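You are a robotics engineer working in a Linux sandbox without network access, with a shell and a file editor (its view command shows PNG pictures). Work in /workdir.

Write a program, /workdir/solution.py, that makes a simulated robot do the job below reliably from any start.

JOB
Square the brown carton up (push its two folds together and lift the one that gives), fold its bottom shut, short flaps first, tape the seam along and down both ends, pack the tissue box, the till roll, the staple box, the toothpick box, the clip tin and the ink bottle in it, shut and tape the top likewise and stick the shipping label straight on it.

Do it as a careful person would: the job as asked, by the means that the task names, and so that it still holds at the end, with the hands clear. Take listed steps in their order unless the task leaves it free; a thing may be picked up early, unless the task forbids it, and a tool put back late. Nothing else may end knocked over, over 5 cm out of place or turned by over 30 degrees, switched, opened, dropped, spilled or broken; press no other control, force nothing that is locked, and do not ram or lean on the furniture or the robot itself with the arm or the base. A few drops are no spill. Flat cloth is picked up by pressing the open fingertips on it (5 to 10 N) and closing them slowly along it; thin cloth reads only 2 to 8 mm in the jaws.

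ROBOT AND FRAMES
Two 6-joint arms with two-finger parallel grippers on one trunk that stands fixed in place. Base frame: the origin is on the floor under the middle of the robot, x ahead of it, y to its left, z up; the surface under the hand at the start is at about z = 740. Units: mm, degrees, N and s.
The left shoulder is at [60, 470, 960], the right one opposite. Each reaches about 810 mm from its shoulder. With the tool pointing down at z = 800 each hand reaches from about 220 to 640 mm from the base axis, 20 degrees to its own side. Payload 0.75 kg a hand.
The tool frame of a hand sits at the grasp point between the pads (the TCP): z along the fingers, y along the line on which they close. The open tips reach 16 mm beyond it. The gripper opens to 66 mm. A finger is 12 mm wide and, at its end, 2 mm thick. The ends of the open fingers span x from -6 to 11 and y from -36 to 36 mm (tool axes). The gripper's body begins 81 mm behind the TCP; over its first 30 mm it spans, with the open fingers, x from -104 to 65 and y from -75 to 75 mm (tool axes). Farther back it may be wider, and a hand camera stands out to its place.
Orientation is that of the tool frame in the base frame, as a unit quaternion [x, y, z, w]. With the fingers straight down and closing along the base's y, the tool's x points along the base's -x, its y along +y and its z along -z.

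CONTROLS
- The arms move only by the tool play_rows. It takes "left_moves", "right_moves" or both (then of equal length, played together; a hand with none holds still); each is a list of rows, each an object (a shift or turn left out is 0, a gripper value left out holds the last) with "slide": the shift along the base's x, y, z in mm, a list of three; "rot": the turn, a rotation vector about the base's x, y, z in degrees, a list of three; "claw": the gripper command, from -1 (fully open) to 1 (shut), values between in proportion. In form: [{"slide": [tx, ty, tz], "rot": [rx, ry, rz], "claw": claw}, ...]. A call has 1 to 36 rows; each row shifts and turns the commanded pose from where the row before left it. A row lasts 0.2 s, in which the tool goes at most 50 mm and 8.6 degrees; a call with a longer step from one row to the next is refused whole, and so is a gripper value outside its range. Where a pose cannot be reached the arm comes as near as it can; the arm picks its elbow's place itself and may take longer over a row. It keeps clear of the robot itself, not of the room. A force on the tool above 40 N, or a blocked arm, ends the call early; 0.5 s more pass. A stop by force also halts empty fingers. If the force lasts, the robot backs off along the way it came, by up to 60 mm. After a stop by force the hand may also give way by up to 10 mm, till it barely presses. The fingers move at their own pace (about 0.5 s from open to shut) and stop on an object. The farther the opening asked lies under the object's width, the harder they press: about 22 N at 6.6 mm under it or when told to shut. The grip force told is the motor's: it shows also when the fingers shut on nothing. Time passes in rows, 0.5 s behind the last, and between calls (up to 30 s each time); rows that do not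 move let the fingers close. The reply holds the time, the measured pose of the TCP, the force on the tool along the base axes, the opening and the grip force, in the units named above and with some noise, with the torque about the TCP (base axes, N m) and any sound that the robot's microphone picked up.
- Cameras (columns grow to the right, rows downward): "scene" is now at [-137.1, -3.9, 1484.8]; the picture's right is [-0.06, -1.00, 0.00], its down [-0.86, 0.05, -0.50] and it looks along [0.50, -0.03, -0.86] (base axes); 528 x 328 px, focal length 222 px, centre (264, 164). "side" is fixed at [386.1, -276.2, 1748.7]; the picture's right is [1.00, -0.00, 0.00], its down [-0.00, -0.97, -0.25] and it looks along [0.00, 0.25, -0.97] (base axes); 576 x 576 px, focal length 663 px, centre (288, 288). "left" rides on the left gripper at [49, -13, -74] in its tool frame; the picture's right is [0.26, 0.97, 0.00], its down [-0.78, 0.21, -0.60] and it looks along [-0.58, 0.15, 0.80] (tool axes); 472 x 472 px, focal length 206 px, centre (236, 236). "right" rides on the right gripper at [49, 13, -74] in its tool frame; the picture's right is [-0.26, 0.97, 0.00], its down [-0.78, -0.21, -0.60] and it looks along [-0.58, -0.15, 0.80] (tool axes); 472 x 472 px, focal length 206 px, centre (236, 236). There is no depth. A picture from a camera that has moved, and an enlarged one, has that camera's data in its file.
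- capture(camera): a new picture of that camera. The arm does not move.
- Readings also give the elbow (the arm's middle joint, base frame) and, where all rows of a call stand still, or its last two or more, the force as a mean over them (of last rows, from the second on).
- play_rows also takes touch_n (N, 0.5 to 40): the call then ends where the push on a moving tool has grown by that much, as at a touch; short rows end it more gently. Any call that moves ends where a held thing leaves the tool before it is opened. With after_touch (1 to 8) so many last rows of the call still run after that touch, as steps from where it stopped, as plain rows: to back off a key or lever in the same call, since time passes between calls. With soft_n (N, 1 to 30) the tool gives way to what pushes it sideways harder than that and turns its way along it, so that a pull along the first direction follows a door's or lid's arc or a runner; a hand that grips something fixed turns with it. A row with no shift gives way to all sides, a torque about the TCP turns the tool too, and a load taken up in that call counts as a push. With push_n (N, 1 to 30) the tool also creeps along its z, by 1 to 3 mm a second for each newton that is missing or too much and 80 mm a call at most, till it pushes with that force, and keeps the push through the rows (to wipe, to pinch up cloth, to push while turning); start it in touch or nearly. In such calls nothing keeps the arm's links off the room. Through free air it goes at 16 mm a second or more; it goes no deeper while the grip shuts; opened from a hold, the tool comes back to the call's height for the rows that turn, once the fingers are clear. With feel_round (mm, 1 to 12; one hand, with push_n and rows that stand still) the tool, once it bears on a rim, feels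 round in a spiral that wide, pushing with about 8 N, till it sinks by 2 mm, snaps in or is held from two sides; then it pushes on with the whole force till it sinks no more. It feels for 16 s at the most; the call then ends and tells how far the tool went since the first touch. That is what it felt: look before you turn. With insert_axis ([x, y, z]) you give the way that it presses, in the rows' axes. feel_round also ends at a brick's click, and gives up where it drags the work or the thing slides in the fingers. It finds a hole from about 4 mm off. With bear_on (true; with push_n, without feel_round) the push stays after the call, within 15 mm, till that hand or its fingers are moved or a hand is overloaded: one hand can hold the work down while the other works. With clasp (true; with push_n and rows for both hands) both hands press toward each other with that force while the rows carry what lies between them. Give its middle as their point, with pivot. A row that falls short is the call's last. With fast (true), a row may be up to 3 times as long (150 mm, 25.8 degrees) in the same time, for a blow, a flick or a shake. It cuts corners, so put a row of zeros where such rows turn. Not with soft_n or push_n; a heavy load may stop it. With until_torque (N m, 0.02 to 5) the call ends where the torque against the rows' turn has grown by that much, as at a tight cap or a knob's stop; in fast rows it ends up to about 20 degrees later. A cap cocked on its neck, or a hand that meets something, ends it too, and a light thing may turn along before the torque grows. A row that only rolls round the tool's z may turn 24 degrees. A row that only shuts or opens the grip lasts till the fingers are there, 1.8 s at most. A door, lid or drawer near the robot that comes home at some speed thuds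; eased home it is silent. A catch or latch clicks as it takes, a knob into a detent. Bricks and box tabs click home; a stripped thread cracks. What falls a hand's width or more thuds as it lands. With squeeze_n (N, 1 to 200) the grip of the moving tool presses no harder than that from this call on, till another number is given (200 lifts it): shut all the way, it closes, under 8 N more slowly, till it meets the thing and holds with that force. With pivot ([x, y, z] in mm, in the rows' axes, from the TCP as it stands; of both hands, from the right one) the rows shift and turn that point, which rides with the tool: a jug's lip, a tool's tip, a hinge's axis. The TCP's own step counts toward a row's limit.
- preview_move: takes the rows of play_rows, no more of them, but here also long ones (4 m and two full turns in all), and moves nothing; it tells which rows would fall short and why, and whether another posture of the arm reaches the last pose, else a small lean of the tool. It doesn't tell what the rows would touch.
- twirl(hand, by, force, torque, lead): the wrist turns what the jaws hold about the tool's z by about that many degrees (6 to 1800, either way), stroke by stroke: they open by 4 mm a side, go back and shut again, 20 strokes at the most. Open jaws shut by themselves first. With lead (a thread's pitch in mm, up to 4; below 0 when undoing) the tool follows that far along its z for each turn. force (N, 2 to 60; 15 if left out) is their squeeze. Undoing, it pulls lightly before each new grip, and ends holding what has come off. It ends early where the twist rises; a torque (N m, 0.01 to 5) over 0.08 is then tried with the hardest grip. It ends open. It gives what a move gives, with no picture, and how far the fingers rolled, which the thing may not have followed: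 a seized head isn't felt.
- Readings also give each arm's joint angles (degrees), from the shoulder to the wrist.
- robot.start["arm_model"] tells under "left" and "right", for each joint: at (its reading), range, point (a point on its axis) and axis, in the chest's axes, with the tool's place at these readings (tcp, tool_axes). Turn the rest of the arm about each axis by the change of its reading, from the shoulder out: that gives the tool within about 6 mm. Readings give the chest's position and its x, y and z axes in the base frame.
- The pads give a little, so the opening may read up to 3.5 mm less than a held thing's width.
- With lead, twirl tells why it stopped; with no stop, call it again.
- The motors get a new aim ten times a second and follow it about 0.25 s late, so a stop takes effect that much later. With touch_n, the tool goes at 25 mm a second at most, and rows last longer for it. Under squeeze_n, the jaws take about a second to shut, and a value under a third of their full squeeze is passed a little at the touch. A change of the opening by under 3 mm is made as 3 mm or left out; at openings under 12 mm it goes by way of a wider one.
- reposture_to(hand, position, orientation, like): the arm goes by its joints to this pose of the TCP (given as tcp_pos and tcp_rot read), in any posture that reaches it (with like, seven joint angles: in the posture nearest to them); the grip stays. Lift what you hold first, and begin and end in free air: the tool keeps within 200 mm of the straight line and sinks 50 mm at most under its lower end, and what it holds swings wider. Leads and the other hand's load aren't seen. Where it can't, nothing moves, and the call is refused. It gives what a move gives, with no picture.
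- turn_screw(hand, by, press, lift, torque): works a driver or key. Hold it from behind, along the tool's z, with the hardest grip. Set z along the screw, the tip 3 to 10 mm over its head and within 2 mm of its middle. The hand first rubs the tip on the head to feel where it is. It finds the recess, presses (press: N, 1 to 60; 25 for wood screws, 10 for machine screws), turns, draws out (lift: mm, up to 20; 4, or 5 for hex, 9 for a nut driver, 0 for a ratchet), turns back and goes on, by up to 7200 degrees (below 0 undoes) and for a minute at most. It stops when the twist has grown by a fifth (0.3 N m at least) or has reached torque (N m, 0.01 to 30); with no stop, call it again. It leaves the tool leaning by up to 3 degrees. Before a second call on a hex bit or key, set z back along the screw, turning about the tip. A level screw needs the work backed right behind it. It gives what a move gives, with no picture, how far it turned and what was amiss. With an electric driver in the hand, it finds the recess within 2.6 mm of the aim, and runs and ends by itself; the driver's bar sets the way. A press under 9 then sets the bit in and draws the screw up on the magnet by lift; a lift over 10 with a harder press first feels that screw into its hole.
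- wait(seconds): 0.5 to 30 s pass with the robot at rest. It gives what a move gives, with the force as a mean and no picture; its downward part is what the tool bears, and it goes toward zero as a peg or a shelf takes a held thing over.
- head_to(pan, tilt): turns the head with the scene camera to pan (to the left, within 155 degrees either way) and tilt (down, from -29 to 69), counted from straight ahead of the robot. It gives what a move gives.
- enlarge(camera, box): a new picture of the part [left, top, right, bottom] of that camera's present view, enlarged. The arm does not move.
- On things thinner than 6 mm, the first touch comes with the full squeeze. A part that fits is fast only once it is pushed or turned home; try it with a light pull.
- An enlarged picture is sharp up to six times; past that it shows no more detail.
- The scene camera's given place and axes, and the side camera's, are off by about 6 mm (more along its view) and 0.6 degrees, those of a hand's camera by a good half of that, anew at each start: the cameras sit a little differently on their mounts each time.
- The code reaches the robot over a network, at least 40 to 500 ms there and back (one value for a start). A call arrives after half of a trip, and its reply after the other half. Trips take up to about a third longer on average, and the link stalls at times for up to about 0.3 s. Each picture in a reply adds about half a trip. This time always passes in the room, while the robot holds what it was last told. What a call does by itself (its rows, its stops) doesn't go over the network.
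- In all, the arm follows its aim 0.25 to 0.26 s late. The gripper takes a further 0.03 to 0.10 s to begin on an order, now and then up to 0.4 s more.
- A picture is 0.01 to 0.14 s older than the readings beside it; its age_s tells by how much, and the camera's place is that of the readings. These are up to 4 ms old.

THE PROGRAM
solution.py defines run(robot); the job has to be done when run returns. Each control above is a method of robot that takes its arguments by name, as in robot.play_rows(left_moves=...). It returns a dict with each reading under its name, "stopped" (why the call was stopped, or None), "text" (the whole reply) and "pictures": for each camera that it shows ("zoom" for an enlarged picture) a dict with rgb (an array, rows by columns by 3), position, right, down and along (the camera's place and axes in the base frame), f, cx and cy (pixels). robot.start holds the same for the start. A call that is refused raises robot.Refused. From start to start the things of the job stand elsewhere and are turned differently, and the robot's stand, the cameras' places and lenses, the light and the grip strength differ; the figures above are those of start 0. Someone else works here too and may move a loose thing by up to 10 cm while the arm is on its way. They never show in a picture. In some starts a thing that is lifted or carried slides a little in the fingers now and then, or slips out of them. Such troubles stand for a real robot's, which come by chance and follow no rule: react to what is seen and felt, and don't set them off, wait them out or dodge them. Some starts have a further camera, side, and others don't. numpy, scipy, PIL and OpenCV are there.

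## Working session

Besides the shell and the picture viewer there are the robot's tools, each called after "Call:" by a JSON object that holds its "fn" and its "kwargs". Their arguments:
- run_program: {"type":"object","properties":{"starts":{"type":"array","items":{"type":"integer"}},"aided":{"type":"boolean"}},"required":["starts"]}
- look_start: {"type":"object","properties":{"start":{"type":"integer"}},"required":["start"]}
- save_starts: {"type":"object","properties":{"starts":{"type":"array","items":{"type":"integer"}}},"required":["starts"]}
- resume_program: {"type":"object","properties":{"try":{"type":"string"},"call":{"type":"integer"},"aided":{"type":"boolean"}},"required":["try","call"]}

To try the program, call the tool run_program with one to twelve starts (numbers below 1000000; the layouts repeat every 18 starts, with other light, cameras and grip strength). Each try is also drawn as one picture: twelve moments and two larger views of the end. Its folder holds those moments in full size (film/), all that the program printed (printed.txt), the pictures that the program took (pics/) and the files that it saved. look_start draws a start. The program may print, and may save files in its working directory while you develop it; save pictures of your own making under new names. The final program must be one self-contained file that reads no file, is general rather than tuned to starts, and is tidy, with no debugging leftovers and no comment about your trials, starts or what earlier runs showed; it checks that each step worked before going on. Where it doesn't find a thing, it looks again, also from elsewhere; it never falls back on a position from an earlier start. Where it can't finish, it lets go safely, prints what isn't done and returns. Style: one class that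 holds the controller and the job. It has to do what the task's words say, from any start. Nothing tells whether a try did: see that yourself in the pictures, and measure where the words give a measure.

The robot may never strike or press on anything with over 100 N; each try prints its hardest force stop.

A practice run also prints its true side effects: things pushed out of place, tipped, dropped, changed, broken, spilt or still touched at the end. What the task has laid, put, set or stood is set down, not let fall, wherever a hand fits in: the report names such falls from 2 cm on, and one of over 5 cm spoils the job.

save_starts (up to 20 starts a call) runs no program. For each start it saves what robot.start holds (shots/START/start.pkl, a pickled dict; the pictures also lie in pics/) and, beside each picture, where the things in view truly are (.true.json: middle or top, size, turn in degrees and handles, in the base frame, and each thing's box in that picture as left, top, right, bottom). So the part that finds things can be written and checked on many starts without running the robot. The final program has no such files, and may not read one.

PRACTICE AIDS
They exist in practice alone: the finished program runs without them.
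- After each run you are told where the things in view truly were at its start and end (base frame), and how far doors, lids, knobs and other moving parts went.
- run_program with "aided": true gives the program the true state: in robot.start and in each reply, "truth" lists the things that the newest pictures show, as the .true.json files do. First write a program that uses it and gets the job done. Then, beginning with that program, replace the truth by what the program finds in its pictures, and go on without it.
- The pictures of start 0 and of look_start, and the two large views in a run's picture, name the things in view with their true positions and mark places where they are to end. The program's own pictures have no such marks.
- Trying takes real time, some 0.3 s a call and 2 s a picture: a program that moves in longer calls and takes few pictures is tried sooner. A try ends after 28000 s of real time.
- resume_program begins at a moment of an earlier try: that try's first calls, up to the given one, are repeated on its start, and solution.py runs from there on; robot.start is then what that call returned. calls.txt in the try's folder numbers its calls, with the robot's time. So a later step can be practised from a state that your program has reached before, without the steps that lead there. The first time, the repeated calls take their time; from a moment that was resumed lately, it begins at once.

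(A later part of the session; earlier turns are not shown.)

```bash
cd /workdir && cat src/3_motion.py
```

```text
class Packer:
    """The controller and the job."""

    def __init__(self, robot):
        self.robot = robot
        self.last = robot.start
        self.zero = {h: np.zeros(6) for h in HANDS}
        self.foot = {h: np.eye(3) for h in HANDS}
        self.held = {h: np.zeros((0, 4)) for h in HANDS}
        self.things = {"table": [standing(700, 0, 0, (1100, 3000, 100), TABLE - 100)],
                       "trunk": [standing(-110, 0, 0, (600, 1240, 93)), standing(-150, 0, 0, (160, 200, 900))]}
        self.point = {h: vec(0, 0, TIP) for h in HANDS}
        self.load = {h: (np.zeros(3), np.zeros(3)) for h in HANDS}
        self.aim, self.goal, self.posture, self.lag, self.trim, self.push = {}, {}, {}, {}, {}, {}
        self.goods, self.packed = {}, []
        self.mount = {"scene": np.zeros(6)}
        self.gains = {camera: balance(robot.start["pictures"][camera]) for camera in ("scene", *HANDS)}
        for h in HANDS:
            self.resync(h)
            (p, R), camera = self.pose(h), view_of(robot.start["pictures"][h])
            self.mount[h] = np.r_[(camera.p - p) @ R, turn_of(R.T @ camera.R)]

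    # ---- motion ----

    def call(self, name, **args):
        reply = getattr(self.robot, name)(**args)
        if "left_tcp_pos" in reply:
            self.last = reply
        return reply

    def forward(self, h, q):
        return chain(h, q, self.foot[h])[2:]

    def inverse(self, h, p, R, near=None):
        return inverse(h, p, R, near, self.foot[h])

    def joints(self, h):
        """The true posture: the readings put right by the calibration."""
        coarse = np.delete(vec(*self.last[h + "_joint angles"]), 2)
        R = Rotation.from_quat(self.last[h + "_tcp_rot"]).as_matrix()
        fine = inverse(h, vec(*self.last[h + "_tcp_pos"]), R, coarse)
        return (coarse if fine is None or np.abs(fine - coarse).max() > 2 else fine) + self.zero[h]

    def pose(self, h):
        return self.forward(h, self.joints(h))

    def tip(self, h):
        p, R = self.pose(h)
        return p + R @ self.point[h]

    def force(self, h):
        return np.array(self.last[h + "_wrist_force"], float)

    def opening(self, h):
        return float(self.last[h + "_opening"])

    def resync(self, h):
        """Take the arm's command to be where it stands."""
        q = self.joints(h)
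        self.posture[h], self.goal[h] = q, self.forward(h, q)
        self.lag[h], self.trim[h], self.push[h] = np.zeros(6), np.zeros(6), np.zeros(3)
        self.aim[h] = chain(h, q - self.zero[h] - sag(h, q))[2:]

    def row_to(self, h, q):
        """The step of the command that brings the arm to a true posture."""
        self.lag[h] = np.clip(self.lag[h] + 1.5 * (q - self.posture[h]), -JOINT_FRICTION, JOINT_FRICTION)
        self.posture[h] = q
        lead = self.lag[h] + self.trim[h] + wind_up(h, q, self.push[h], self.point[h]) + wind_up(h, q, *self.load[h])
        p, R = chain(h, q - self.zero[h] - sag(h, q) + lead)[2:]
        slide, rot = p - self.aim[h][0], turn_of(R @ self.aim[h][1].T)
        k = min(1.0, 49.5 / max(norm(slide), 1e-9), 8.5 / max(norm(rot), 1e-9))
        self.aim[h] = (self.aim[h][0] + k * slide, turn(k * rot) @ self.aim[h][1])
        return {"slide": (k * slide).tolist(), "rot": (k * rot).tolist()}

    def play(self, postures, jaws=None, hold=0, **options):
        """Runs through lists of postures, one a row; tells why it was stopped, if it was."""
        count = len(next(iter(postures.values())))
        postures = {h: list(qs) + [qs[-1]] * hold for h, qs in postures.items()}
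        for first in range(0, count + hold, 36):
            rows = {h: [self.row_to(h, q) for q in qs[first:first + 36]] for h, qs in postures.items()}
            for h, opening in (jaws or {}).items():
                rows[h][0]["claw"] = 1 - 2 * min(opening, 66) / 66
            reply = self.call("play_rows", **{h + "_moves": r for h, r in rows.items()}, **options)
            if reply["stopped"]:
                for h in postures:
                    self.resync(h)
                return reply["stopped"]
        for h in postures:
            self.goal[h] = self.forward(h, self.posture[h])
        return None

    def trace(self, paths, step=25.0, swing=6.0):
        """Postures along straight lines through lists of tool poses."""
        at = {h: self.goal[h] for h in paths}
        out = {h: [self.posture[h]] for h in paths}
        for poses in zip(*paths.values()):
            legs = {h: (p - at[h][0], turn_of(R @ at[h][1].T)) for h, (p, R) in zip(paths, poses)}
            n = math.ceil(max(1e-3, *(max(norm(d) / step, norm(r) / swing) for d, r in legs.values())))
            for h, (d, r) in legs.items():
                for k in range(1, n + 1):
                    q = self.inverse(h, at[h][0] + d * k / n, turn(r * k / n) @ at[h][1], out[h][-1])
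                    if margin(q) < -1:
                        raise Trouble(f"the {h} arm does not reach {np.round(at[h][0] + d * k / n)}")
                    out[h].append(q)
            at = dict(zip(paths, poses))
        return {h: qs[1:] for h, qs in out.items()}

    def follow(self, paths, step=25.0, swing=6.0, **options):
        return self.play(self.trace(paths, step, swing), **options)

    def move(self, h, p=None, R=None, opening=None, **options):
        pose = (self.goal[h][0] if p is None else p, self.goal[h][1] if R is None else R)
        return self.follow({h: [pose]}, jaws=None if opening is None else {h: opening}, **options)

    def shift(self, h, d, **options):
        return self.move(h, self.goal[h][0] + d, **options)

    def stay(self, *hands, hold=1):
        return self.play({h: [self.posture[h]] for h in hands}, hold=hold)

    def ease(self, *hands):
        """From their next move on, these hands (or both) push no more."""
        for h in hands or HANDS:
            self.push[h] = np.zeros(3)

    def grip(self, h, opening, **options):
        """Sets the jaws to an opening in mm."""
        self.play({h: [self.posture[h]]}, jaws={h: opening}, hold=2, **options)
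        return self.opening(h)

    def settle(self, *hands, within=1.5, tries=3):
        """In free air, corrects the command till the tool stands at its goal."""
        for _ in range(tries):
            off = [h for h in hands if norm(self.pose(h)[0] - self.goal[h][0]) > within]
            if not off:
                break
            for h in off:
                miss = self.posture[h] - self.joints(h)
                lag = np.where(np.abs(miss) > 0.12, 0.8 * np.sign(miss) * JOINT_FRICTION, self.lag[h])
                self.trim[h] = np.clip(self.trim[h] + 0.8 * miss, -6, 6)
                self.lag[h] = lag
            self.play({h: [self.posture[h]] for h in off})

    def touch_down(self, *hands, most=16):
        """Lowers hands in small steps till they bear on something."""
        for _ in range(most // 2):
            was = {h: self.tip(h)[2] for h in hands}
            self.follow({h: [moved(self.goal[h], -2 * Z)] for h in hands})
            for h in was:
                if was[h] - self.tip(h)[2] < 0.5 and self.pose(h)[0][2] - self.goal[h][0][2] > 2:
                    self.goal[h] = moved(self.goal[h], Z * (self.pose(h)[0] - self.goal[h][0]))
                    self.posture[h] = self.inverse(h, *self.goal[h], self.posture[h])
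                    hands = [other for other in hands if other != h]
            if not hands:
                return True
        return False

    def swing_to(self, targets, **options):
        """Takes arms through free air to postures, by their joints."""
        n = 1
        for h, q in targets.items():
            way = [self.forward(h, self.posture[h] + (q - self.posture[h]) * k / 8) for k in range(9)]
            for (p0, R0), (p1, R1) in zip(way, way[1:]):
                n = max(n, math.ceil(8 * max(norm(p1 - p0) / 40, norm(turn_of(R1 @ R0.T)) / 7.5)))
        return self.play({h: [self.posture[h] + (q - self.posture[h]) * k / n for k in range(1, n + 1)]
                          for h, q in targets.items()}, **options)

    # ---- planning ----

    def balls(self, h, q=None, opening=None):
        tool = np.vstack([hand_balls(h, self.opening(h) if opening is None else opening), self.held[h]])
        return arm_balls(h, self.posture[h] if q is None else q, self.foot[h], tool)

    def room(self, h, postures, opening=None, touching=(), others=None):
        """The least clearance of an arm in each posture. Fingers and what they hold may be touching some things."""
        tool = np.vstack([hand_balls(h, self.opening(h) if opening is None else opening), self.held[h]])
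        balls = np.array([arm_balls(h, q, self.foot[h], tool) for q in postures])
        flat = balls.reshape(-1, 4)
        gap = gaps(flat, [b for name, bs in self.things.items() if name not in touching for b in bs])
        arms = [self.balls(HANDS[h == "left"], q) for q in others or [None]]
        gap = np.minimum(gap.reshape(len(postures), -1).min(1), [apart(a, b) - 12 for a, b in zip(balls, cycle(arms))])
        touched = [b for name in touching for b in self.things.get(name, [])]
        if touched:
            body = np.delete(balls, np.r_[:FINGER_BALLS, len(tool) - len(self.held[h]):len(tool)], 1)
            gap = np.minimum(gap, gaps(body.reshape(-1, 4), touched).reshape(len(postures), -1).min(1))
        return gap

    def rate(self, h, ways, want=20.0, least=0.0, **where):
        """Of ways, each (cost, poses, key), the whole cost and the key of the cheapest that is in reach and clear."""
        rated = []
        for cost, poses, key in ways:
            qs = [None]
            for pose in poses:
                qs.append(self.inverse(h, *pose, qs[-1]))
                if slack(qs[-1]) < 2:
                    break
            else:
                tight = max(0, 20 - min(map(slack, qs[1:])))
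                rated.append((cost + tight ** 2 / 12 + np.abs(qs[1] - self.posture[h]).max() / 60, qs[1:], key))
        best = (np.inf, None)
        for cost, qs, key in sorted(rated, key=lambda way: way[0]):
            if cost > best[0]:
                break
            room = self.room(h, qs, **where).min()
            cost += 60 * (max(0, want - room) / (want - least)) ** 2
            if room > least and cost < best[0]:
                best = (cost, key)
        return best

    def choose(self, h, what, ways, **how):
        cost, key = self.rate(h, ways, **how)
        if cost == np.inf:
            raise NoWay(f"the {h} hand finds no way to {what}")
        return key

    def route(self, h, q):
        """Postures by which an arm gets to q clear of everything."""
        def lifted(q):
            p, R = self.forward(h, q)
            home = unit((shoulder(h) - p) * (1, 1, 0))
            shifts = [-R[:, 2] * 60] + [Z * a + home * b for a, b in ((60, 20), (130, 60), (70, 130), (220, 140))]
            return [[]] + [[c] for c in (self.inverse(h, p + d, R, q) for d in shifts) if slack(c) > 0]

        start = self.posture[h]
        ends = self.room(h, [start, q])
        routes = [[start] + a + via + b + [q] for via in ([], [PARK]) for a in lifted(start) for b in lifted(q)]
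        best = (np.inf, None)
        for way in sorted(routes, key=lambda w: sum(norm((a - b)[:5] * (3, 3, 2, 1, 1)) for a, b in zip(w, w[1:]))):
            qs = np.vstack([np.linspace(a, b, 2 + int(np.abs((a - b) * (9, 9, 8, 3, 3, 2)).max() / 20))
                            for a, b in zip(way, way[1:])])
            gone = np.r_[0, np.cumsum(np.linalg.norm(np.diff([self.forward(h, c)[0] for c in qs], axis=0), axis=1))]
            need = np.minimum(25, np.minimum(ends[0] + gone / 6, ends[1] + (gone[-1] - gone) / 6) - 3)
            lack = (need - self.room(h, qs)).max()
            if lack <= 0:
                return way[1:]
            best = min(best, (lack, way), key=lambda c: c[0])
        if best[0] > 15:
            raise Trouble(f"the {h} arm finds no clear way")
        return best[1][1:]

    def go(self, h, pose, opening=None):
        """Takes an arm through free air to a tool pose or a posture."""
        q = self.inverse(h, *pose) if len(pose) == 2 else pose
        if margin(q) < 0:
            raise Trouble(f"the {h} arm does not reach {np.round(pose[0])}")
        for via in self.route(h, q):
            if self.swing_to({h: via}, jaws=None if opening is None or via is not q else {h: opening}):
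                raise Trouble(f"the {h} arm was stopped on its way")

    def park(self, *hands):
        for h in hands:
            if np.abs(self.posture[h] - PARK).max() > 1:
                self.go(h, PARK)
```

```bash
cd /workdir && cat src/4_look.py src/5_square.py
```

```text
    # ---- looking ----

    def mounted(self, camera, view, q=None):
        """A view with its camera's place put right by the calibration."""
        if camera == "scene":
            return nudged(view, self.mount[camera])
        p, R = self.forward(camera, self.joints(camera) if q is None else q)
        return view._replace(p=p + R @ self.mount[camera][:3], R=R @ turn(self.mount[camera][3:]))

    def see(self, camera):
        return self.mounted(camera, view_of(self.call("capture", camera=camera)["pictures"][camera], self.gains[camera]))

    def zoom(self, middle, reach):
        """An enlarged view from the head that shows so many mm above and below a point."""
        wide = nudged(self.wide, self.mount["scene"])
        size = 2 * wide.centre + 1
        half = size * min(0.5, wide.f * reach / ((middle - wide.p) @ wide.R[:, 2]) / size[1])
        at = np.clip(project(wide, middle), half, size - half)
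        reply = self.call("enlarge", camera="scene", box=[int(round(c)) for c in (*(at - half), *(at + half))])
        return self.mounted("scene", view_of(reply["pictures"]["zoom"], self.gains["scene"]))

    def eye_pose(self, h, eye, target, roll):
        """The tool pose in which the hand's camera sees a target from a place, clear of the fingers."""
        R = axes(target - eye, Rz(roll)[:, 0]) @ Rx(-12) @ turn(self.mount[h][3:]).T
        return eye - R @ self.mount[h][:3], R

    def spot_carton(self):
        """Finds the flat carton from the head: its place and an enlarged view of it."""
        for pan, tilt in ((-10, 50), (-25, 45), (5, 45)):
            self.call("head_to", pan=pan, tilt=tilt)
            self.wide = view_of(self.call("capture", camera="scene")["pictures"]["scene"], self.gains["scene"])
            place = find_flat_carton(self.mounted("scene", self.wide))
            if place is not None:
                return place, self.zoom(vec(*place[:2], TABLE) + Rz(place[2])[:, 0] * SHORT, 190)
        raise Trouble("the flat carton is not to be seen")

    def calibrate(self):
        """Finds the errors of the joints' readings and the cameras' mounts from views of the flat carton."""
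        place, view = self.spot_carton()
        middle = vec(*place[:2], TABLE) + Rz(place[2])[:, 0] * SHORT
        self.things["sheet"] = [standing(middle[0] + 330, middle[1], 0, (200, 600, 400))]
        self.things["unseen"] = [standing(600, 0, 0, (900, 2000, 110))]
        sightings = [("scene", None, view, register(view, place))]
        dice = np.random.default_rng(1)
        for h in HANDS:
            postures = []
            for _ in range(3000):
                eye = middle + dice.uniform((-200, -50, 230), (30, 300, 380)) * (1, -side(h), 1)
                q = self.inverse(h, *self.eye_pose(h, eye, middle, dice.uniform(-180, 180)))
                if slack(q) > 12 and abs(q[3]) < 85 and abs(q[5]) < 130 and q[2] < 140 and self.room(h, [q])[0] > 30:
                    postures.append(q)
            if len(postures) < 10:
                raise Trouble(f"the {h} hand cannot look at the carton")
            spread, picked = np.array(postures) * (2, 1.5, 1, 1, 1.5, 0.5), [0]
            while len(picked) < 10:
                picked.append(cdist(spread, spread[picked]).min(1).argmax())
            for q in sorted((postures[k] for k in picked), key=lambda q: q[5]):
                self.go(h, q)
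                view = self.see(h)
                sightings.append((h, self.joints(h) - self.zero[h], view, register(view, place)))
            self.park(h)
        del self.things["unseen"]
        self.adjust(place, [s for s in sightings if s[3]])

    def adjust(self, place, sightings):
        """Fits the calibration and the carton's place to the poses from which the cameras saw it."""
        if any(sum(s[0] == c for s in sightings) < n for c, n in (("scene", 1), ("left", 5), ("right", 5))):
            raise Trouble("the cameras do not show the flat carton well enough")
        given, pivot = dict(self.mount), vec(*place[:2], TABLE)
        play = {c: np.diag(vec(0.7, 0.7, 0.7, 0.2, 0.2, 0.2) ** 2) * (c != "scene") for c in given}
        weights = [np.linalg.cholesky(np.linalg.inv(spread + play[c])).T for c, _, _, (_, spread) in sightings]
        usual = np.r_[[50] * 3, [5] * 3, [0.5] * 3, ([1.2, 1, 1, 2.5, 2, 2.5] + [3] * 3 + [0.3] * 5) * 2]

        def misses(x):
            self.mount["scene"] = x[3:9]
            for h, own in zip(HANDS, x[9:].reshape(2, -1)):
                self.zero[h], self.mount[h] = own[:6], given[h] + own[6:12]
                self.foot[h] = turn([own[12] + 0.45 * side(h), own[13] + 0.2, 0])
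            out = [x / usual]
            for weight, (camera, q, view, (seen, _)) in zip(weights, sightings):
                view = self.mounted(camera, view, None if q is None else q + self.zero[camera])
                p, R = pivot + vec(*x[:2], 0) + Rz(x[2]) @ (seen.p - pivot), Rz(x[2]) @ seen.R
                out.append(weight @ np.r_[view.p - p, turn_of(view.R @ R.T)])
            return np.concatenate(out)

        x = least_squares(misses, np.zeros(37), loss="soft_l1", f_scale=2).x
        misses(x)
        self.flat = place + x[:3]
        for h in HANDS:
            aim = self.aim[h]
            self.resync(h)
            self.aim[h] = aim

    def views(self, near, reach):
        """Views in which to look for a thing: where it should be, all over the table, and from the idle hands."""
        yield self.zoom(near, reach)
        for y in sorted((200, -150, -500), key=lambda y: abs(y - near[1])):
            yield self.zoom(vec(470, y, TABLE + 50), 280)
        for h in HANDS:
            if np.abs(self.posture[h] - PARK).max() < 1:
                ways = [(0, [pose], pose) for roll in range(0, 360, 30)
                        for pose in [self.eye_pose(h, vec(400, -260 * side(h), 1130), vec(470, -200 * side(h), TABLE), roll)]]
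                self.go(h, self.choose(h, "look at the table", ways), 66)
                view = self.see(h)
                self.park(h)
                yield view

    def locate(self, name, view, shape, guesses, spread, tint=None):
        """The best fit of a thing's shape from some guesses. The other things and the arms may hide it."""
        solids = solids_of([b for other, bs in self.things.items() if other not in ("table", "sheet", name) for b in bs])
        balls = np.vstack([arm_balls(h, self.joints(h), self.foot[h], hand_balls(h, self.opening(h))) for h in HANDS])
        fits = (fit(view, shape, guess, spread, tint, (solids, balls)) for guess in guesses)
        return max(fits, key=lambda found: found[0], default=(0.0, None))

    def seek(self, name, near, solids, foot, mark, colours, yaws):
        """The place of a thing that stands on the table and shows a colour at a mark."""
        for view in self.views(vec(*near[:2], MAT + 30), 170):
            tint = likeness(view, *colours)
            likely = [p for p in spots(view, tint, foot(*near[:2]) + mark[2]) if self.edge - 20 < p[0] < 760][:6]
            guesses = [(*(p - Rz(yaw) @ mark)[:2], yaw) for p in likely for yaw in yaws]
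            quality, place = self.locate(name, view, lambda x: at_place(solids, *x, foot(*x[:2])), guesses,
                                         (8, 8, 12 if len(yaws) > 1 else 0.01), tint)
            if quality > (0.33 if name in GOODS else 0.55):
                return place
        raise Trouble(f"the {name} is not to be seen")

    def floor(self, x, y):
        boards = [b for name, bs in self.things.items() if name.endswith("board") for b in bs]
        return MAT if not boards or gaps(np.array([(x, y, MAT - 4, 0)]), boards)[0] < 0 else TABLE

    def find_label(self):
        self.label = self.seek("label", self.label, [LABEL, FEEDER], lambda x, y: FEED, np.zeros(3), ["white"], range(0, 360, 30))
        x, y, _ = self.label + Rz(self.label[2]) @ (0, 27, 0)
        self.things["label"] = [standing(x, y, self.label[2], (120, 116, FEED - MAT), MAT), standing(*self.label, (76, 114, 1), FEED)]

    def find_gun(self):
        self.gun = self.seek("tape gun", self.gun, GUN, lambda x, y: MAT + 29, REEL + 24 * Z, ["red"], range(-180, 180, 30))
        self.things["tape gun"] = gun_blocks(vec(*self.gun[:2], MAT + 29), Rz(self.gun[2]))

    def find_good(self, name):
        colours = [GOODS[name].colour, "card"] + ["grey"] * (not is_round(name))
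        x, y, yaw = self.seek(name, self.goods[name], good_solids(name), self.floor, 0.7 * GOODS[name].size[2] * Z, colours,
                              [0] if is_round(name) else range(0, 180, 30))
        self.goods[name] = vec(x, y, yaw, self.floor(x, y))
        self.things[name] = good_blocks(name, *self.goods[name])

    def find_board(self, name, near, size):
        view = self.zoom(vec(*near[:2], MAT), 220)
        _, place = self.locate(name, view, lambda x: at_place([slab(0, 0, *size, 0, MAT - TABLE)], *x, TABLE), [near],
                               (14, 14, 6), likeness(view, "card", "grey"))
        self.things[name] = [standing(*place, (*size, MAT - TABLE))]

    def find_box(self, *or_else):
        """Finds the carton as it is expected, or else in one of some other states."""
        for view in self.views(self.box.middle, 215):
            tint, best = likeness(view, "card", "grey"), (0, None)
            for shifts in ((-8, 8), (-100, -50, 0, 50, 100)):
                for box in (self.box, *or_else):
                    guesses = [measures(box) + (x, y, 0, 0, 0, 0, 0, 0) for x, y in product(shifts, shifts)]
                    quality, x = self.locate("carton", view, lambda x: solids_of(panels(remeasured(box, *x))), guesses,
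                                             (12, 12, 5, 5, *[0.01 if lies(box) else 6] * 4), tint)
                    best = max(best, (quality, remeasured(box, *x)), key=lambda found: found[0])
                if best[0] > 0.42:
                    self.box = best[1]
                    return self.expect(*self.box.upper)
        raise Trouble("the carton is not to be seen")

    def find_flat(self):
        self.box = lying(*self.flat)
        self.find_box()
        self.flat = vec(*panels(self.box)[0][1][:2], heading(self.box.R[:, 0]))

    def survey(self):
        """Finds the table's edge and all that stands beside the carton."""
        self.edge = table_edge(self.mounted("scene", self.wide), -170)
        self.label, self.gun = self.flat + (0, 300, 0), self.flat - (0, 380, 0)
        self.find_label()
        self.find_gun()
        self.gun_home, middle = self.gun, self.label - Rz(self.label[2]) @ (0, 80, 0)
        self.find_board("gun board", self.gun, (330, 150))
        self.find_board("goods board", middle, (230, 340))
        for name in GOODS:
            self.goods[name] = middle - Rz(middle[2]) @ (0, 60, 0)
            self.find_good(name)

    # ---- squaring the carton up ----

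    def others(self, *but):
        return [b for name, bs in self.things.items() if name not in ("table", "carton") + but for b in bs]

    def floor_room(self, points, place, *but):
        """The least level distance from some points, given in the axes of a place, to what stands on the table."""
        balls = carried(np.column_stack([points, np.zeros((len(points), 2))]), vec(*place[:2], TABLE), Rz(place[2]))
        return gaps(balls, [(R, middle, half + 500 * Z) for R, middle, half in self.others(*but)]).min()

    def lying_place(self, step, least, most, ahead=0):
        """The place, within some shifts of the lying carton, at which the hands fit best for a step of squaring up."""
        reach = LONG + 2 * SHORT * cos(step[0])
        rim = border((LONG + reach) / 2, 130) + ((reach - LONG) / 2, 0)
        hands = np.vstack([carried(hand_balls(h, 24), *pose) for h, pose in at_folds(np.zeros(3), *step[:4], 4).items()])

        def cost(place):
            nearest = min(place[0] + Rz(place[2])[0, :2] @ p for p in ((-LONG, -40), (LONG, -60), (reach, -40)))
            tight = min(slack(self.inverse(h, *pose)) for h, pose in at_folds(place, *step[:4]).items())
            if nearest < self.edge or tight < 4:
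                return np.inf
            rub = min(self.floor_room(rim, self.flat + (place - self.flat) * k) + 3 - (6 + step[0] / 6) * k ** 4
                      for k in np.linspace(0.2, 1, 5))
            room = gaps(carried(hands, vec(*place[:2], 0), Rz(place[2])), self.others()).min()
            return (max(0, 18 + step[0] / 6 - room) ** 2 + 3 * min(0, rub) ** 2 + max(0, 12 - tight) ** 2
                    + norm((place - self.flat) * (1, 1, 4)) / 10 + (max(0, ahead - place[0]) / 2) ** 2)

        dice = np.random.default_rng(2)
        best = (cost(self.flat) - 25, self.flat)
        for k in range(2500):
            shift = dice.uniform(least, most) if k < 1800 else best[1] - self.flat + dice.normal(0, (10, 4, 1.5))
            place = self.flat + np.clip(shift, least, most)
            best = min(best, (cost(place), place), key=lambda c: c[0])
        if not np.isfinite(best[0]):
            raise Trouble("there is no place at which both hands reach the carton's folds")
        return best[1]

    def sliding(self, h, place, spots):
        """Tool poses that keep a fingertip on a spot of the flat carton while it slides to a place."""
        ways = []
        for spot, tilt, aside in product(spots, (10, 25, 38, 50), range(-60, 61, 15)):
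            on = [vec(*p[:2], TABLE + 8) + Rz(p[2]) @ vec(*spot, 0) for p in np.linspace(self.flat, place, 5)]
            C = Rz(heading(on[0] - shoulder(h)) + aside)
            poses = [tip_at(p, leaning(C[:, 0], tilt, C[:, 1]), HEEL) for p in on]
            ways.append((tilt / 10 + abs(aside) / 20 - spot[1] / 40, poses, poses))
        return self.choose(h, "the flat carton", ways, least=6, opening=8, touching=("table", "carton"))

    def slide_flat(self, place):
        """Presses the fingertips on the flat carton and draws it to a place; it takes both hands to turn it."""
        try:
            paths = {"left": self.sliding("left", place, [(-65, 0), (-80, -105), (-40, -105)])}
        except Trouble:
            paths = {}
            place = self.flat + 0.7 * (place - self.flat + (Rz(place[2]) - Rz(self.flat[2]))[:, 0] * SHORT) * (1, 1, 0)
        paths["right"] = self.sliding("right", place, [(90, 0), (90, -40)])
        for h in paths:
            self.go(h, moved(paths[h][0], 40 * Z), 8)
        self.follow({h: paths[h][:1] for h in paths}, step=10)
        for h in paths:
            self.push[h] = unit(paths[h][-1][0] - paths[h][0][0] - Z) * 2 - Z * 7
        self.stay(*paths)
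        self.follow(paths, step=10, hold=1)
        self.ease()
        self.follow({h: [moved(paths[h][-1], 60 * Z)] for h in paths})
        self.flat = place

    def squeeze(self, place, corner, lift, left_tilt, right_tilt, force):
        """Pushes the folds together till the carton's corner has that angle."""
        u = Rz(place[2])[:, 0]
        self.push = {"left": u * min(force, 12) - Z * (3 + force / 2) * (lift == 0), "right": -u * force}
        poses = at_folds(place, corner, lift, left_tilt, right_tilt)
        self.follow({h: [poses[h]] for h in HANDS}, step=4 if corner < 20 else 7)

    def span(self):
        return norm(self.tip("right") - self.tip("left"))

    def prise_open(self, higher):
        """Pushes the flat carton's folds together and lifts the right one; tells whether the carton gave."""
        u = Rz(self.flat[2])[:, 0]
        beside = at_folds(self.flat, *SQUARING[0][:4], off=6)
        self.point = {h: TOE for h in HANDS}
        for h in HANDS:
            self.go(h, moved(beside[h], 70 * Z), 24)
        self.follow({h: [moved(beside[h], 16 * Z)] for h in HANDS}, step=15)
        self.settle(*HANDS)
        self.follow({"left": [moved(beside["left"], 4 * Z)], "right": [beside["right"]]}, step=5)
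        self.touch_down(*HANDS)
        self.shift("right", Z * higher)
        self.settle("right", within=0.8)
        self.shift("right", -u * 16, step=4)
        self.push = {"left": u * 4 - Z * 6, "right": -u * 4}
        self.stay(*HANDS)
        flat, start = self.span(), dict(self.goal)
        self.flat[:2] += (u * ((self.tip("left") - vec(*self.flat[:2], 0)) @ u + LONG + 1))[:2]
        if abs(flat - 370) < 12:
            self.push = {"left": u * 10 - Z * 8, "right": -u * 10}
            self.stay(*HANDS)
            for step in SQUARING[1:5]:
                self.squeeze(self.flat, *step)
            if 12 < flat - self.span() < 36:
                return True
            self.follow({h: [start[h]] for h in HANDS}, step=8)
        self.ease()
        self.follow({h: [moved(beside[h], 4 * Z), moved(beside[h], 90 * Z)] for h in HANDS}, step=15)
        return False

    def overbend(self):
        """Squeezes the opened carton past square and lets it spring back."""
        u, end = Rz(self.flat[2])[:, 0], self.lying_place(EASING[-1], (-30, -80, 0), (80, 0, 0), ahead=400)
        for step in SQUARING[5:]:
            self.flat = self.flat - u * 6 * (step[0] > 100)
            self.squeeze(self.flat, *step)
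        for step, place in zip(EASING, np.linspace(self.flat, end, len(EASING))):
            self.squeeze(place, *step)
        self.follow({"left": [moved(self.goal["left"], 10 * Z - 14 * u)], "right": [moved(self.goal["right"], 60 * u)]}, step=7)
        self.shift("left", 110 * Z - 30 * u)
        self.things["carton"] = panels(lying(*end, 78))
        self.park(*HANDS)
        self.box = lying(*end, 78)

    def stand_up(self, spot):
        """Takes the open carton by a long flap and stands it at a place."""
        box, ways = self.box, []
        high = HINGE[FRONT] + (BOARD / 2 if min(box.lower) > 80 else FLAP)
        start = measures(box)[:3]
        spot[2] = start[2] + wrap(spot[2] - start[2], 180)
        boxes = []
        for roll, part in STANDING:
            x, y, yaw = start + (spot - start) * part
            boxes.append(box._replace(middle=vec(x, y, box.middle[2]), R=Rz(yaw)))
            if lies(box):
                boxes[-1] = Box(vec(x, y, TABLE + 82 * cos(roll) + high * sin(roll)), Rz(yaw) @ Rx(90 - roll),
                                box.corner, (roll / 5 - 18,) * 4, box.lower)
        for along, slant, flip in product((-40, 0, 40), range(-48, 49, 8), (1, -1)):
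            poses = [pinching(step, BACK, along, 48, slant, flip) for step in boxes]
            poses = [backed(poses[0], 50)] + poses + [backed(poses[-1], 60)]
            ways.append((abs(along) / 8 + abs(slant) / 16, poses, poses))
        poses = self.choose("right", "a flap of the carton", ways, opening=60, touching=("carton",))
        self.go("right", poses[0], 60)
        self.settle("right", within=3)
        self.move("right", *poses[1], step=12)
        if self.grip("right", 0) > 0.8:
            self.follow({"right": poses[2:-1]}, step=15, hold=1)
            self.box = boxes[-1]
        self.grip("right", 36)
        self.move("right", *backed(self.goal["right"], 60), step=15)
        self.things["carton"] = panels(self.box)

    def work_place(self, best=(385, -168)):
        """The free place for the standing carton that is nearest to the one at which the hands work best."""
        rated = []
        for x, y in product(range(320, 520, 5), range(-420, -80, 5)):
            room = self.floor_room(border(108, 83), (x, y, -95))
            rated.append((abs(x - best[0]) + abs(y - best[1]) + 30 * max(0, 35 - room) + 3 * max(0, self.edge + 115 - x), x, y))
        return vec(*min(rated)[1:], -95)

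    def square_up(self):
        for higher in (0.5, 2, 0, 3, 1, 2, 0, 4):
            for _ in range(3):
                self.find_flat()
                place = self.lying_place(SQUARING[0], (-220, -80, -15), (40, 80, 35))
                if norm((place - self.flat) * (1, 1, 3)) < 9:
                    break
                self.slide_flat(place)
            else:
                self.find_flat()
            if self.prise_open(higher):
                self.overbend()
                self.find_box()
                return self.stand_up(self.work_place())
        raise Trouble("the flat carton does not give")
```

```bash
cd /workdir && cat src/6_fold.py src/7_tape.py
```

```text
    # ---- folding the flaps ----

    def on_top(self, along, across, up=0.0):
        """A point counted from the middle of the carton's shut top."""
        return self.box.middle + self.box.R @ vec(along, across, HINGE[FRONT] + BOARD + up)

    def behind_flap(self, k, along, out, fold):
        p, F = on_flap(self.box, k, along, out, fold)
        return p - 3 * F[:, 1]

    def expect(self, *upper):
        self.box = self.box._replace(upper=upper)
        self.things["carton"] = panels(self.box)

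    def bend(self, k, folds, place=None, down=0.0):
        """Pinches a flap, slides the carton by it to a place and leads the flap through some folds."""
        box, ways = self.box, []
        if place is not None:
            box = box._replace(middle=vec(*place[:2], box.middle[2]), R=Rz(place[2]), corner=90.0)
        for along, slant, flip in product((-20, 0, 20), range(-40, 41, 8), (1, -1)):
            poses = [pinching(self.box, k, along, out, slant, flip) for out in (95, 55)]
            poses += [pinching(box, k, along, 55, slant, flip, fold) for fold in folds]
            poses.append(pinching(box, k, along, 95, slant, flip, folds[-1]))
            ways.append((abs(along) / 10 + abs(slant) / 8, poses, poses))
        poses = self.choose("right", "a flap", ways, opening=8, touching=("carton",), least=-6)
        self.go("right", poses[0], 36)
        self.settle("right", within=3)
        self.move("right", *poses[1], step=15)
        way_out = poses[0]
        if self.grip("right", 0) > 0.8:
            way_out = poses[-1]
            self.push["right"] = down * (0.25 * panels(box)[3 * k][0][:, 1] - Z)
            self.follow({"right": poses[2:-1]}, step=10)
            self.box = box._replace(upper=tuple(np.where(np.arange(4) == k, folds[-1], box.upper)))
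        self.ease()
        self.grip("right", 24)
        self.move("right", *way_out, step=15)
        self.find_box()

    def crease(self, k):
        """Bends a short flap in between the long ones, which holds the carton square."""
        self.bend(k, (15, 35, 56, 28), self.work_place())

    def fold_short_flaps(self):
        """Each hand folds a short flap; the right hand's open jaws then hold both down."""
        (u, v, _), now = self.box.R.T, self.box.upper
        self.point = {h: vec(0, 0, TIP) for h in HANDS}
        self.box = self.box._replace(corner=90.0)
        self.expect(now[FRONT], 106, now[BACK], 106)
        right = [tip_at(self.behind_flap(RIGHT, 0, 58 + fold / 8, fold), axes(-Z, -u), (0, -34, TIP))
                 for fold in (now[RIGHT] - 14, *np.maximum(now[RIGHT], (30, 55, 64, 72, 78, 92, 104)))]
        ways = []
        for tilt, off, flip in product((35, 40, 45, 50), (0, 10, 20), (1, -1)):
            poses = [tip_at(self.behind_flap(LEFT, 0, 60 - fold / 5.5, fold), Rz(off) @ leaning(u, tilt, flip * v))
                     for fold in (now[LEFT] - 14, *np.maximum(now[LEFT], (30, 58, 80, 95, 106, 106, 106)))]
            ways.append((tilt / 3 + off / 3, poses, poses))
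        left = self.choose("left", "the left short flap", ways, opening=16, touching=("carton",), least=-3,
                           others=[self.inverse("right", *pose) for pose in right])
        self.expect(*now)
        self.go("right", moved(right[0], 50 * Z), 66)
        self.go("left", backed(left[0], 30), 16)
        self.follow({"left": left[:1], "right": right[:1]}, step=15)
        self.settle(*HANDS, within=2.5)
        self.follow({"left": left[1:], "right": right[1:]}, step=8)
        self.expect(now[FRONT], 104, now[BACK], 104)
        self.shift("left", 60 * Z - 70 * u, step=15)

    def fold_long_flaps(self):
        """The left hand bends the near flap over the short ones; the right hand folds the far one and presses both down."""
        (u, v, _), now = self.box.R.T, self.box.upper
        self.expect(90, 90, now[BACK], 90)
        ways = []
        for slant, along, flip in product((54, 58, 62, 66, 70), (-55, -65), (1, -1)):
            poses = [pinching(self.box, FRONT, along, 55, slant, flip, fold) for fold in (now[FRONT], 15, 30, 45, 58)]
            ways.append((abs(slant - 58) / 3, poses, poses))
        left = self.choose("left", "the near long flap", ways, opening=4, touching=("carton",), least=-3)
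        self.expect(*now)
        self.go("left", moved(left[0], 45 * Z - 20 * u), 30)
        self.settle("left", within=2.5)
        self.move("left", *left[0], step=12)
        self.grip("left", 0)
        self.push["left"] = -7 * Z
        self.follow({"left": left[1:]}, step=8)
        self.expect(58, 88, now[BACK], 88)
        self.shift("right", 125 * Z + 15 * u)
        R = leaning(-u, 20, v)
        right = [tip_at(self.behind_flap(BACK, -60, 68, fold), R, (0, 34, TIP)) for fold in (now[BACK] - 14, 10, 30, 50, 66)]
        self.follow({"right": [moved(right[0], 40 * Z), right[0]]})
        self.push["left"] = 2 * v - 7 * Z
        self.follow({"left": left[-1:] * 4, "right": right[1:]}, step=8)
        self.ease()
        self.grip("left", 16)
        self.move("left", *backed(left[-1], 80), step=15)
        self.push["right"] = -12 * Z
        self.move("right", *tip_at(self.on_top(70, 0, 2), R), step=8)
        self.expect(90, 90, 90, 90)

    # ---- taping ----

    def taping(self, along, up, lean, across=0.0):
        """The gun's pose with its roller at a place by the seam and its handle leaning ahead."""
        u, v, _ = self.box.R.T
        R = axes(v, Z * sin(lean) - u * cos(lean))
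        return self.on_top(along, across, up) - R @ ROLLER, R

    def gun_angle(self, guns):
        """The angle of the fingers to the gun's handle at which the hand reaches all along the seam."""
        ways = [(-angle / 4, [holding_gun(*gun, angle) for gun in guns], angle) for angle in range(-60, -19, 5)]
        return self.choose("right", "the start of the seam", ways, touching=("carton",), others=[PARK], opening=22)

    def hold_seam(self, places, beside):
        """The left hand presses both long flaps down, clear of some postures of the right arm."""
        (u, v, _), ways = self.box.R.T, []
        for along, off, tilt, flip in product(places, range(0, 71, 10), (45, 50, 55, 60), (1, -1)):
            pose = tip_at(self.on_top(along, 0), Rz(off) @ leaning(u, tilt, flip * v), (6 * flip, 0, TIP))
            ways.append((off / 10 + tilt / 5, [pose] * len(beside), pose))
        pose = self.choose("left", "the seam", ways, least=-8, opening=66, touching=("carton",), others=beside)
        self.go("left", moved(pose, 30 * Z), 66)
        self.settle("left", within=3)
        self.move("left", *moved(pose, 2 * Z), step=8)
        self.push["left"] = -13 * Z
        self.stay("left")

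    def leave_seam(self, h):
        self.ease(h)
        self.move(h, *backed(moved(self.goal[h], 25 * Z), 30))

    def raising(self, place, tilts, *grasp):
        """The tool poses that hold the lying gun by its handle and raise it on its nose."""
        p, R = vec(*place[:2], TABLE + 37), Rz(place[2])
        return [holding_gun(p + R @ (NOSE - Ry(rise) @ NOSE), R @ Ry(rise), 90 - rise - tilt, *grasp)
                for rise, tilt in zip(range(0, 61, 10), np.linspace(*tilts, 7))]

    def carry_gun(self, p, R):
        """Takes the tool to have this pose in the gun's axes."""
        self.held["right"], self.point["right"] = carried(GUN_BALLS, -p @ R, R.T), (ROLLER - p) @ R
        self.load["right"], self.grasp = (GUN_WEIGHT * Z, (GUN_MIDDLE - p) @ R), (p, R)

    def holding(self, p, G, give=0.0):
        """The tool pose that has the held gun at p, G, if it gives by some degrees in the jaws."""
        return p + G @ (GRIP + Rz(give) @ (self.grasp[0] - GRIP)), G @ Rz(give) @ self.grasp[1]

    def find_grasp(self):
        """Looks how the gun sits in the hand."""
        tcp, R = self.pose("right")

        def gun(x):
            G = R @ self.grasp[1].T @ turn(x[3:])
            return tcp + R @ self.grasp[1].T @ (GRIP - self.grasp[0]) + x[:3] - G @ GRIP, G

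        view = self.zoom(gun(np.zeros(6))[0], 150)
        for swings in ((0,), range(-40, 41, 10)):
            guesses = [(0, 0, 0, 0, swing, wag) for swing in swings for wag in (-4, 0, 4)]
            quality, x = self.locate("tape gun", view, lambda x: posed(GUN, *gun(x)), guesses, (3, 3, 3, 2, 3, 2))
            if quality > 0.45:
                p, G = gun(x)
                return self.carry_gun((tcp - p) @ G, G.T @ R)
        raise Trouble("the tape gun is not in the hand")

    def hang_gun(self, angle):
        """Tilts the hand and slackens the grip, so that the gun swings down to an angle to the fingers."""
        pinch, now = self.grasp[0] + 3 * self.grasp[1][:, 2], -heading(self.grasp[1][::2, 2])
        tilt, ways = 4 * np.sign(now - angle) - angle, []
        for x, spin in product((400, 440, 480), (0, 20, 40)):
            pose = vec(x, np.clip(self.gun[1], -560, -440), 1070), Rz(spin) @ leaning(X, tilt, Y)
            ways.append((spin / 10 + norm(pose[0] - self.goal["right"][0]) / 20, [pose], pose))
        self.move("right", *self.choose("right", "hang the gun", ways, touching=("table", "gun board")), step=15, swing=3)
        for force in (7, 200):
            self.play({"right": [self.posture["right"]]}, jaws={"right": 0}, hold=5, squeeze_n=force)
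        self.carry_gun(*tip_at(pinch, Ry(angle - now) @ self.grasp[1], (0, 0, 3)))
        self.find_grasp()

    def take_gun(self, angle):
        ways = []
        for tilts in product((0, 10, 20), (15, 30)):
            poses = self.raising(self.gun, tilts)
            poses.append(moved(poses[-1], (-30, 0, 70)))
            ways.append((sum(tilts) / 5, poses, poses))
        poses = self.choose("right", "the tape gun", ways, opening=60, touching=("tape gun", "table", "gun board"))
        self.go("right", backed(poses[0], 50), 60)
        self.settle("right", within=3)
        self.move("right", *poses[0], step=12)
        self.settle("right")
        if not 17 < self.grip("right", 0) < 26:
            return False
        del self.things["tape gun"]
        self.carry_gun(*holding_gun(np.zeros(3), np.eye(3), 15))
        self.follow({"right": poses[1:]}, step=14)
        self.hang_gun(angle)
        return True

    def put_gun_back(self):
        self.hang_gun(10)
        ahead, _, high = self.grasp[0] + 3 * self.grasp[1][:, 2] - GRIP
        poses = self.raising(self.gun_home, (0, 20), -ahead, high - 7)[::-1]
        self.move("right", *moved(poses[0], 25 * Z), step=15, swing=3)
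        self.settle("right", within=3)
        self.held["right"], self.load["right"], self.point["right"] = np.zeros((0, 4)), np.zeros((2, 3)), vec(0, 0, TIP)
        self.follow({"right": poses}, step=10, swing=3, hold=1)
        self.settle("right")
        self.grip("right", 60)
        self.move("right", *backed(poses[-1], 70), step=15)
        self.find_gun()

    def roll(self, along, up, lean, ahead, down):
        """Rolls the gun to a place, pushing ahead or down, and looks where it has got to; tells what was heard."""
        push, (p, G) = vec(ahead, 0, -down), self.taping(along, up, lean)
        twist = np.cross(ROLLER - GRIP, (self.box.R @ push - self.push["right"]) @ G)[2]
        self.push["right"] = self.box.R @ push
        pose = self.holding(p + self.box.R @ (self.felt * (push != 0) + self.steer), G, twist / 400)
        if self.move("right", *pose, step=5, swing=1.2):
            raise Trouble("the tape gun was stopped")
        heard = str(self.last.get("heard"))
        behind = (pose[0] + pose[1] @ self.point["right"] - self.tip("right")) @ self.box.R - self.steer
        self.steer = np.clip(self.steer + 0.6 * behind, -15, 15) * (push == 0)
        self.find_grasp()
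        self.felt = np.clip((self.tip("right") - self.on_top(along, 0, up)) @ self.box.R, -8, 8) * (push != 0)
        return heard

    def start_tape(self):
        """Rolls the tape up the left end and onto the seam."""
        self.go("right", self.holding(*self.taping(*PASSING[0])))
        for steps in (PASSING[1:4], PASSING[4:]):
            self.settle("right", within=2)
            self.find_grasp()
            self.follow({"right": [self.holding(*self.taping(*step)) for step in steps]}, step=18)
        self.settle("right", within=1)
        self.find_grasp()
        self.felt, self.steer = np.zeros(3), np.zeros(3)
        for step in UP_THE_END + OVER_THE_EDGE + ONTO_THE_SEAM:
            self.roll(*step)

    def tape_seam(self):
        self.start_tape()
        self.ease("left")
        self.follow({"left": [moved(self.goal["left"], self.box.R @ by) for by in ((0, -15, 45), (0, -100, 45), (-220, -100, 45))]})
        for step in ALONG_THE_SEAM:
            self.roll(*step)
        self.hold_seam((-70,), [self.posture["right"]])
        self.end_tape()

    def end_tape(self):
        """Rolls the tape down the right end and cuts it."""
        for step in ROUND_THE_EDGE + DOWN_THE_END:
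            self.roll(*step)
        for lean in (65, 52, 45, 38, 31, 25):
            if self.roll(*DOWN_THE_END[-1][:2], lean, -3, 0).endswith("snap"):
                break
        self.ease("right")
        self.follow({"right": [moved(self.goal["right"], self.box.R @ by) for by in ((35, 0, 10), (80, 0, 60))]})

    def get_ready(self):
        guns = [self.taping(*step) for step in PASSING] + [self.taping(*step[:3]) for step in UP_THE_END + ONTO_THE_SEAM]
        angle = self.gun_angle(guns)
        self.things["taping"] = [block for gun in guns for block in gun_blocks(*gun)]
        self.hold_seam(range(-20, 21, 10), [self.posture["right"]] + [self.inverse("right", *holding_gun(*g, angle)) for g in guns])
        del self.things["taping"]
        self.leave_seam("right")
        return angle
```

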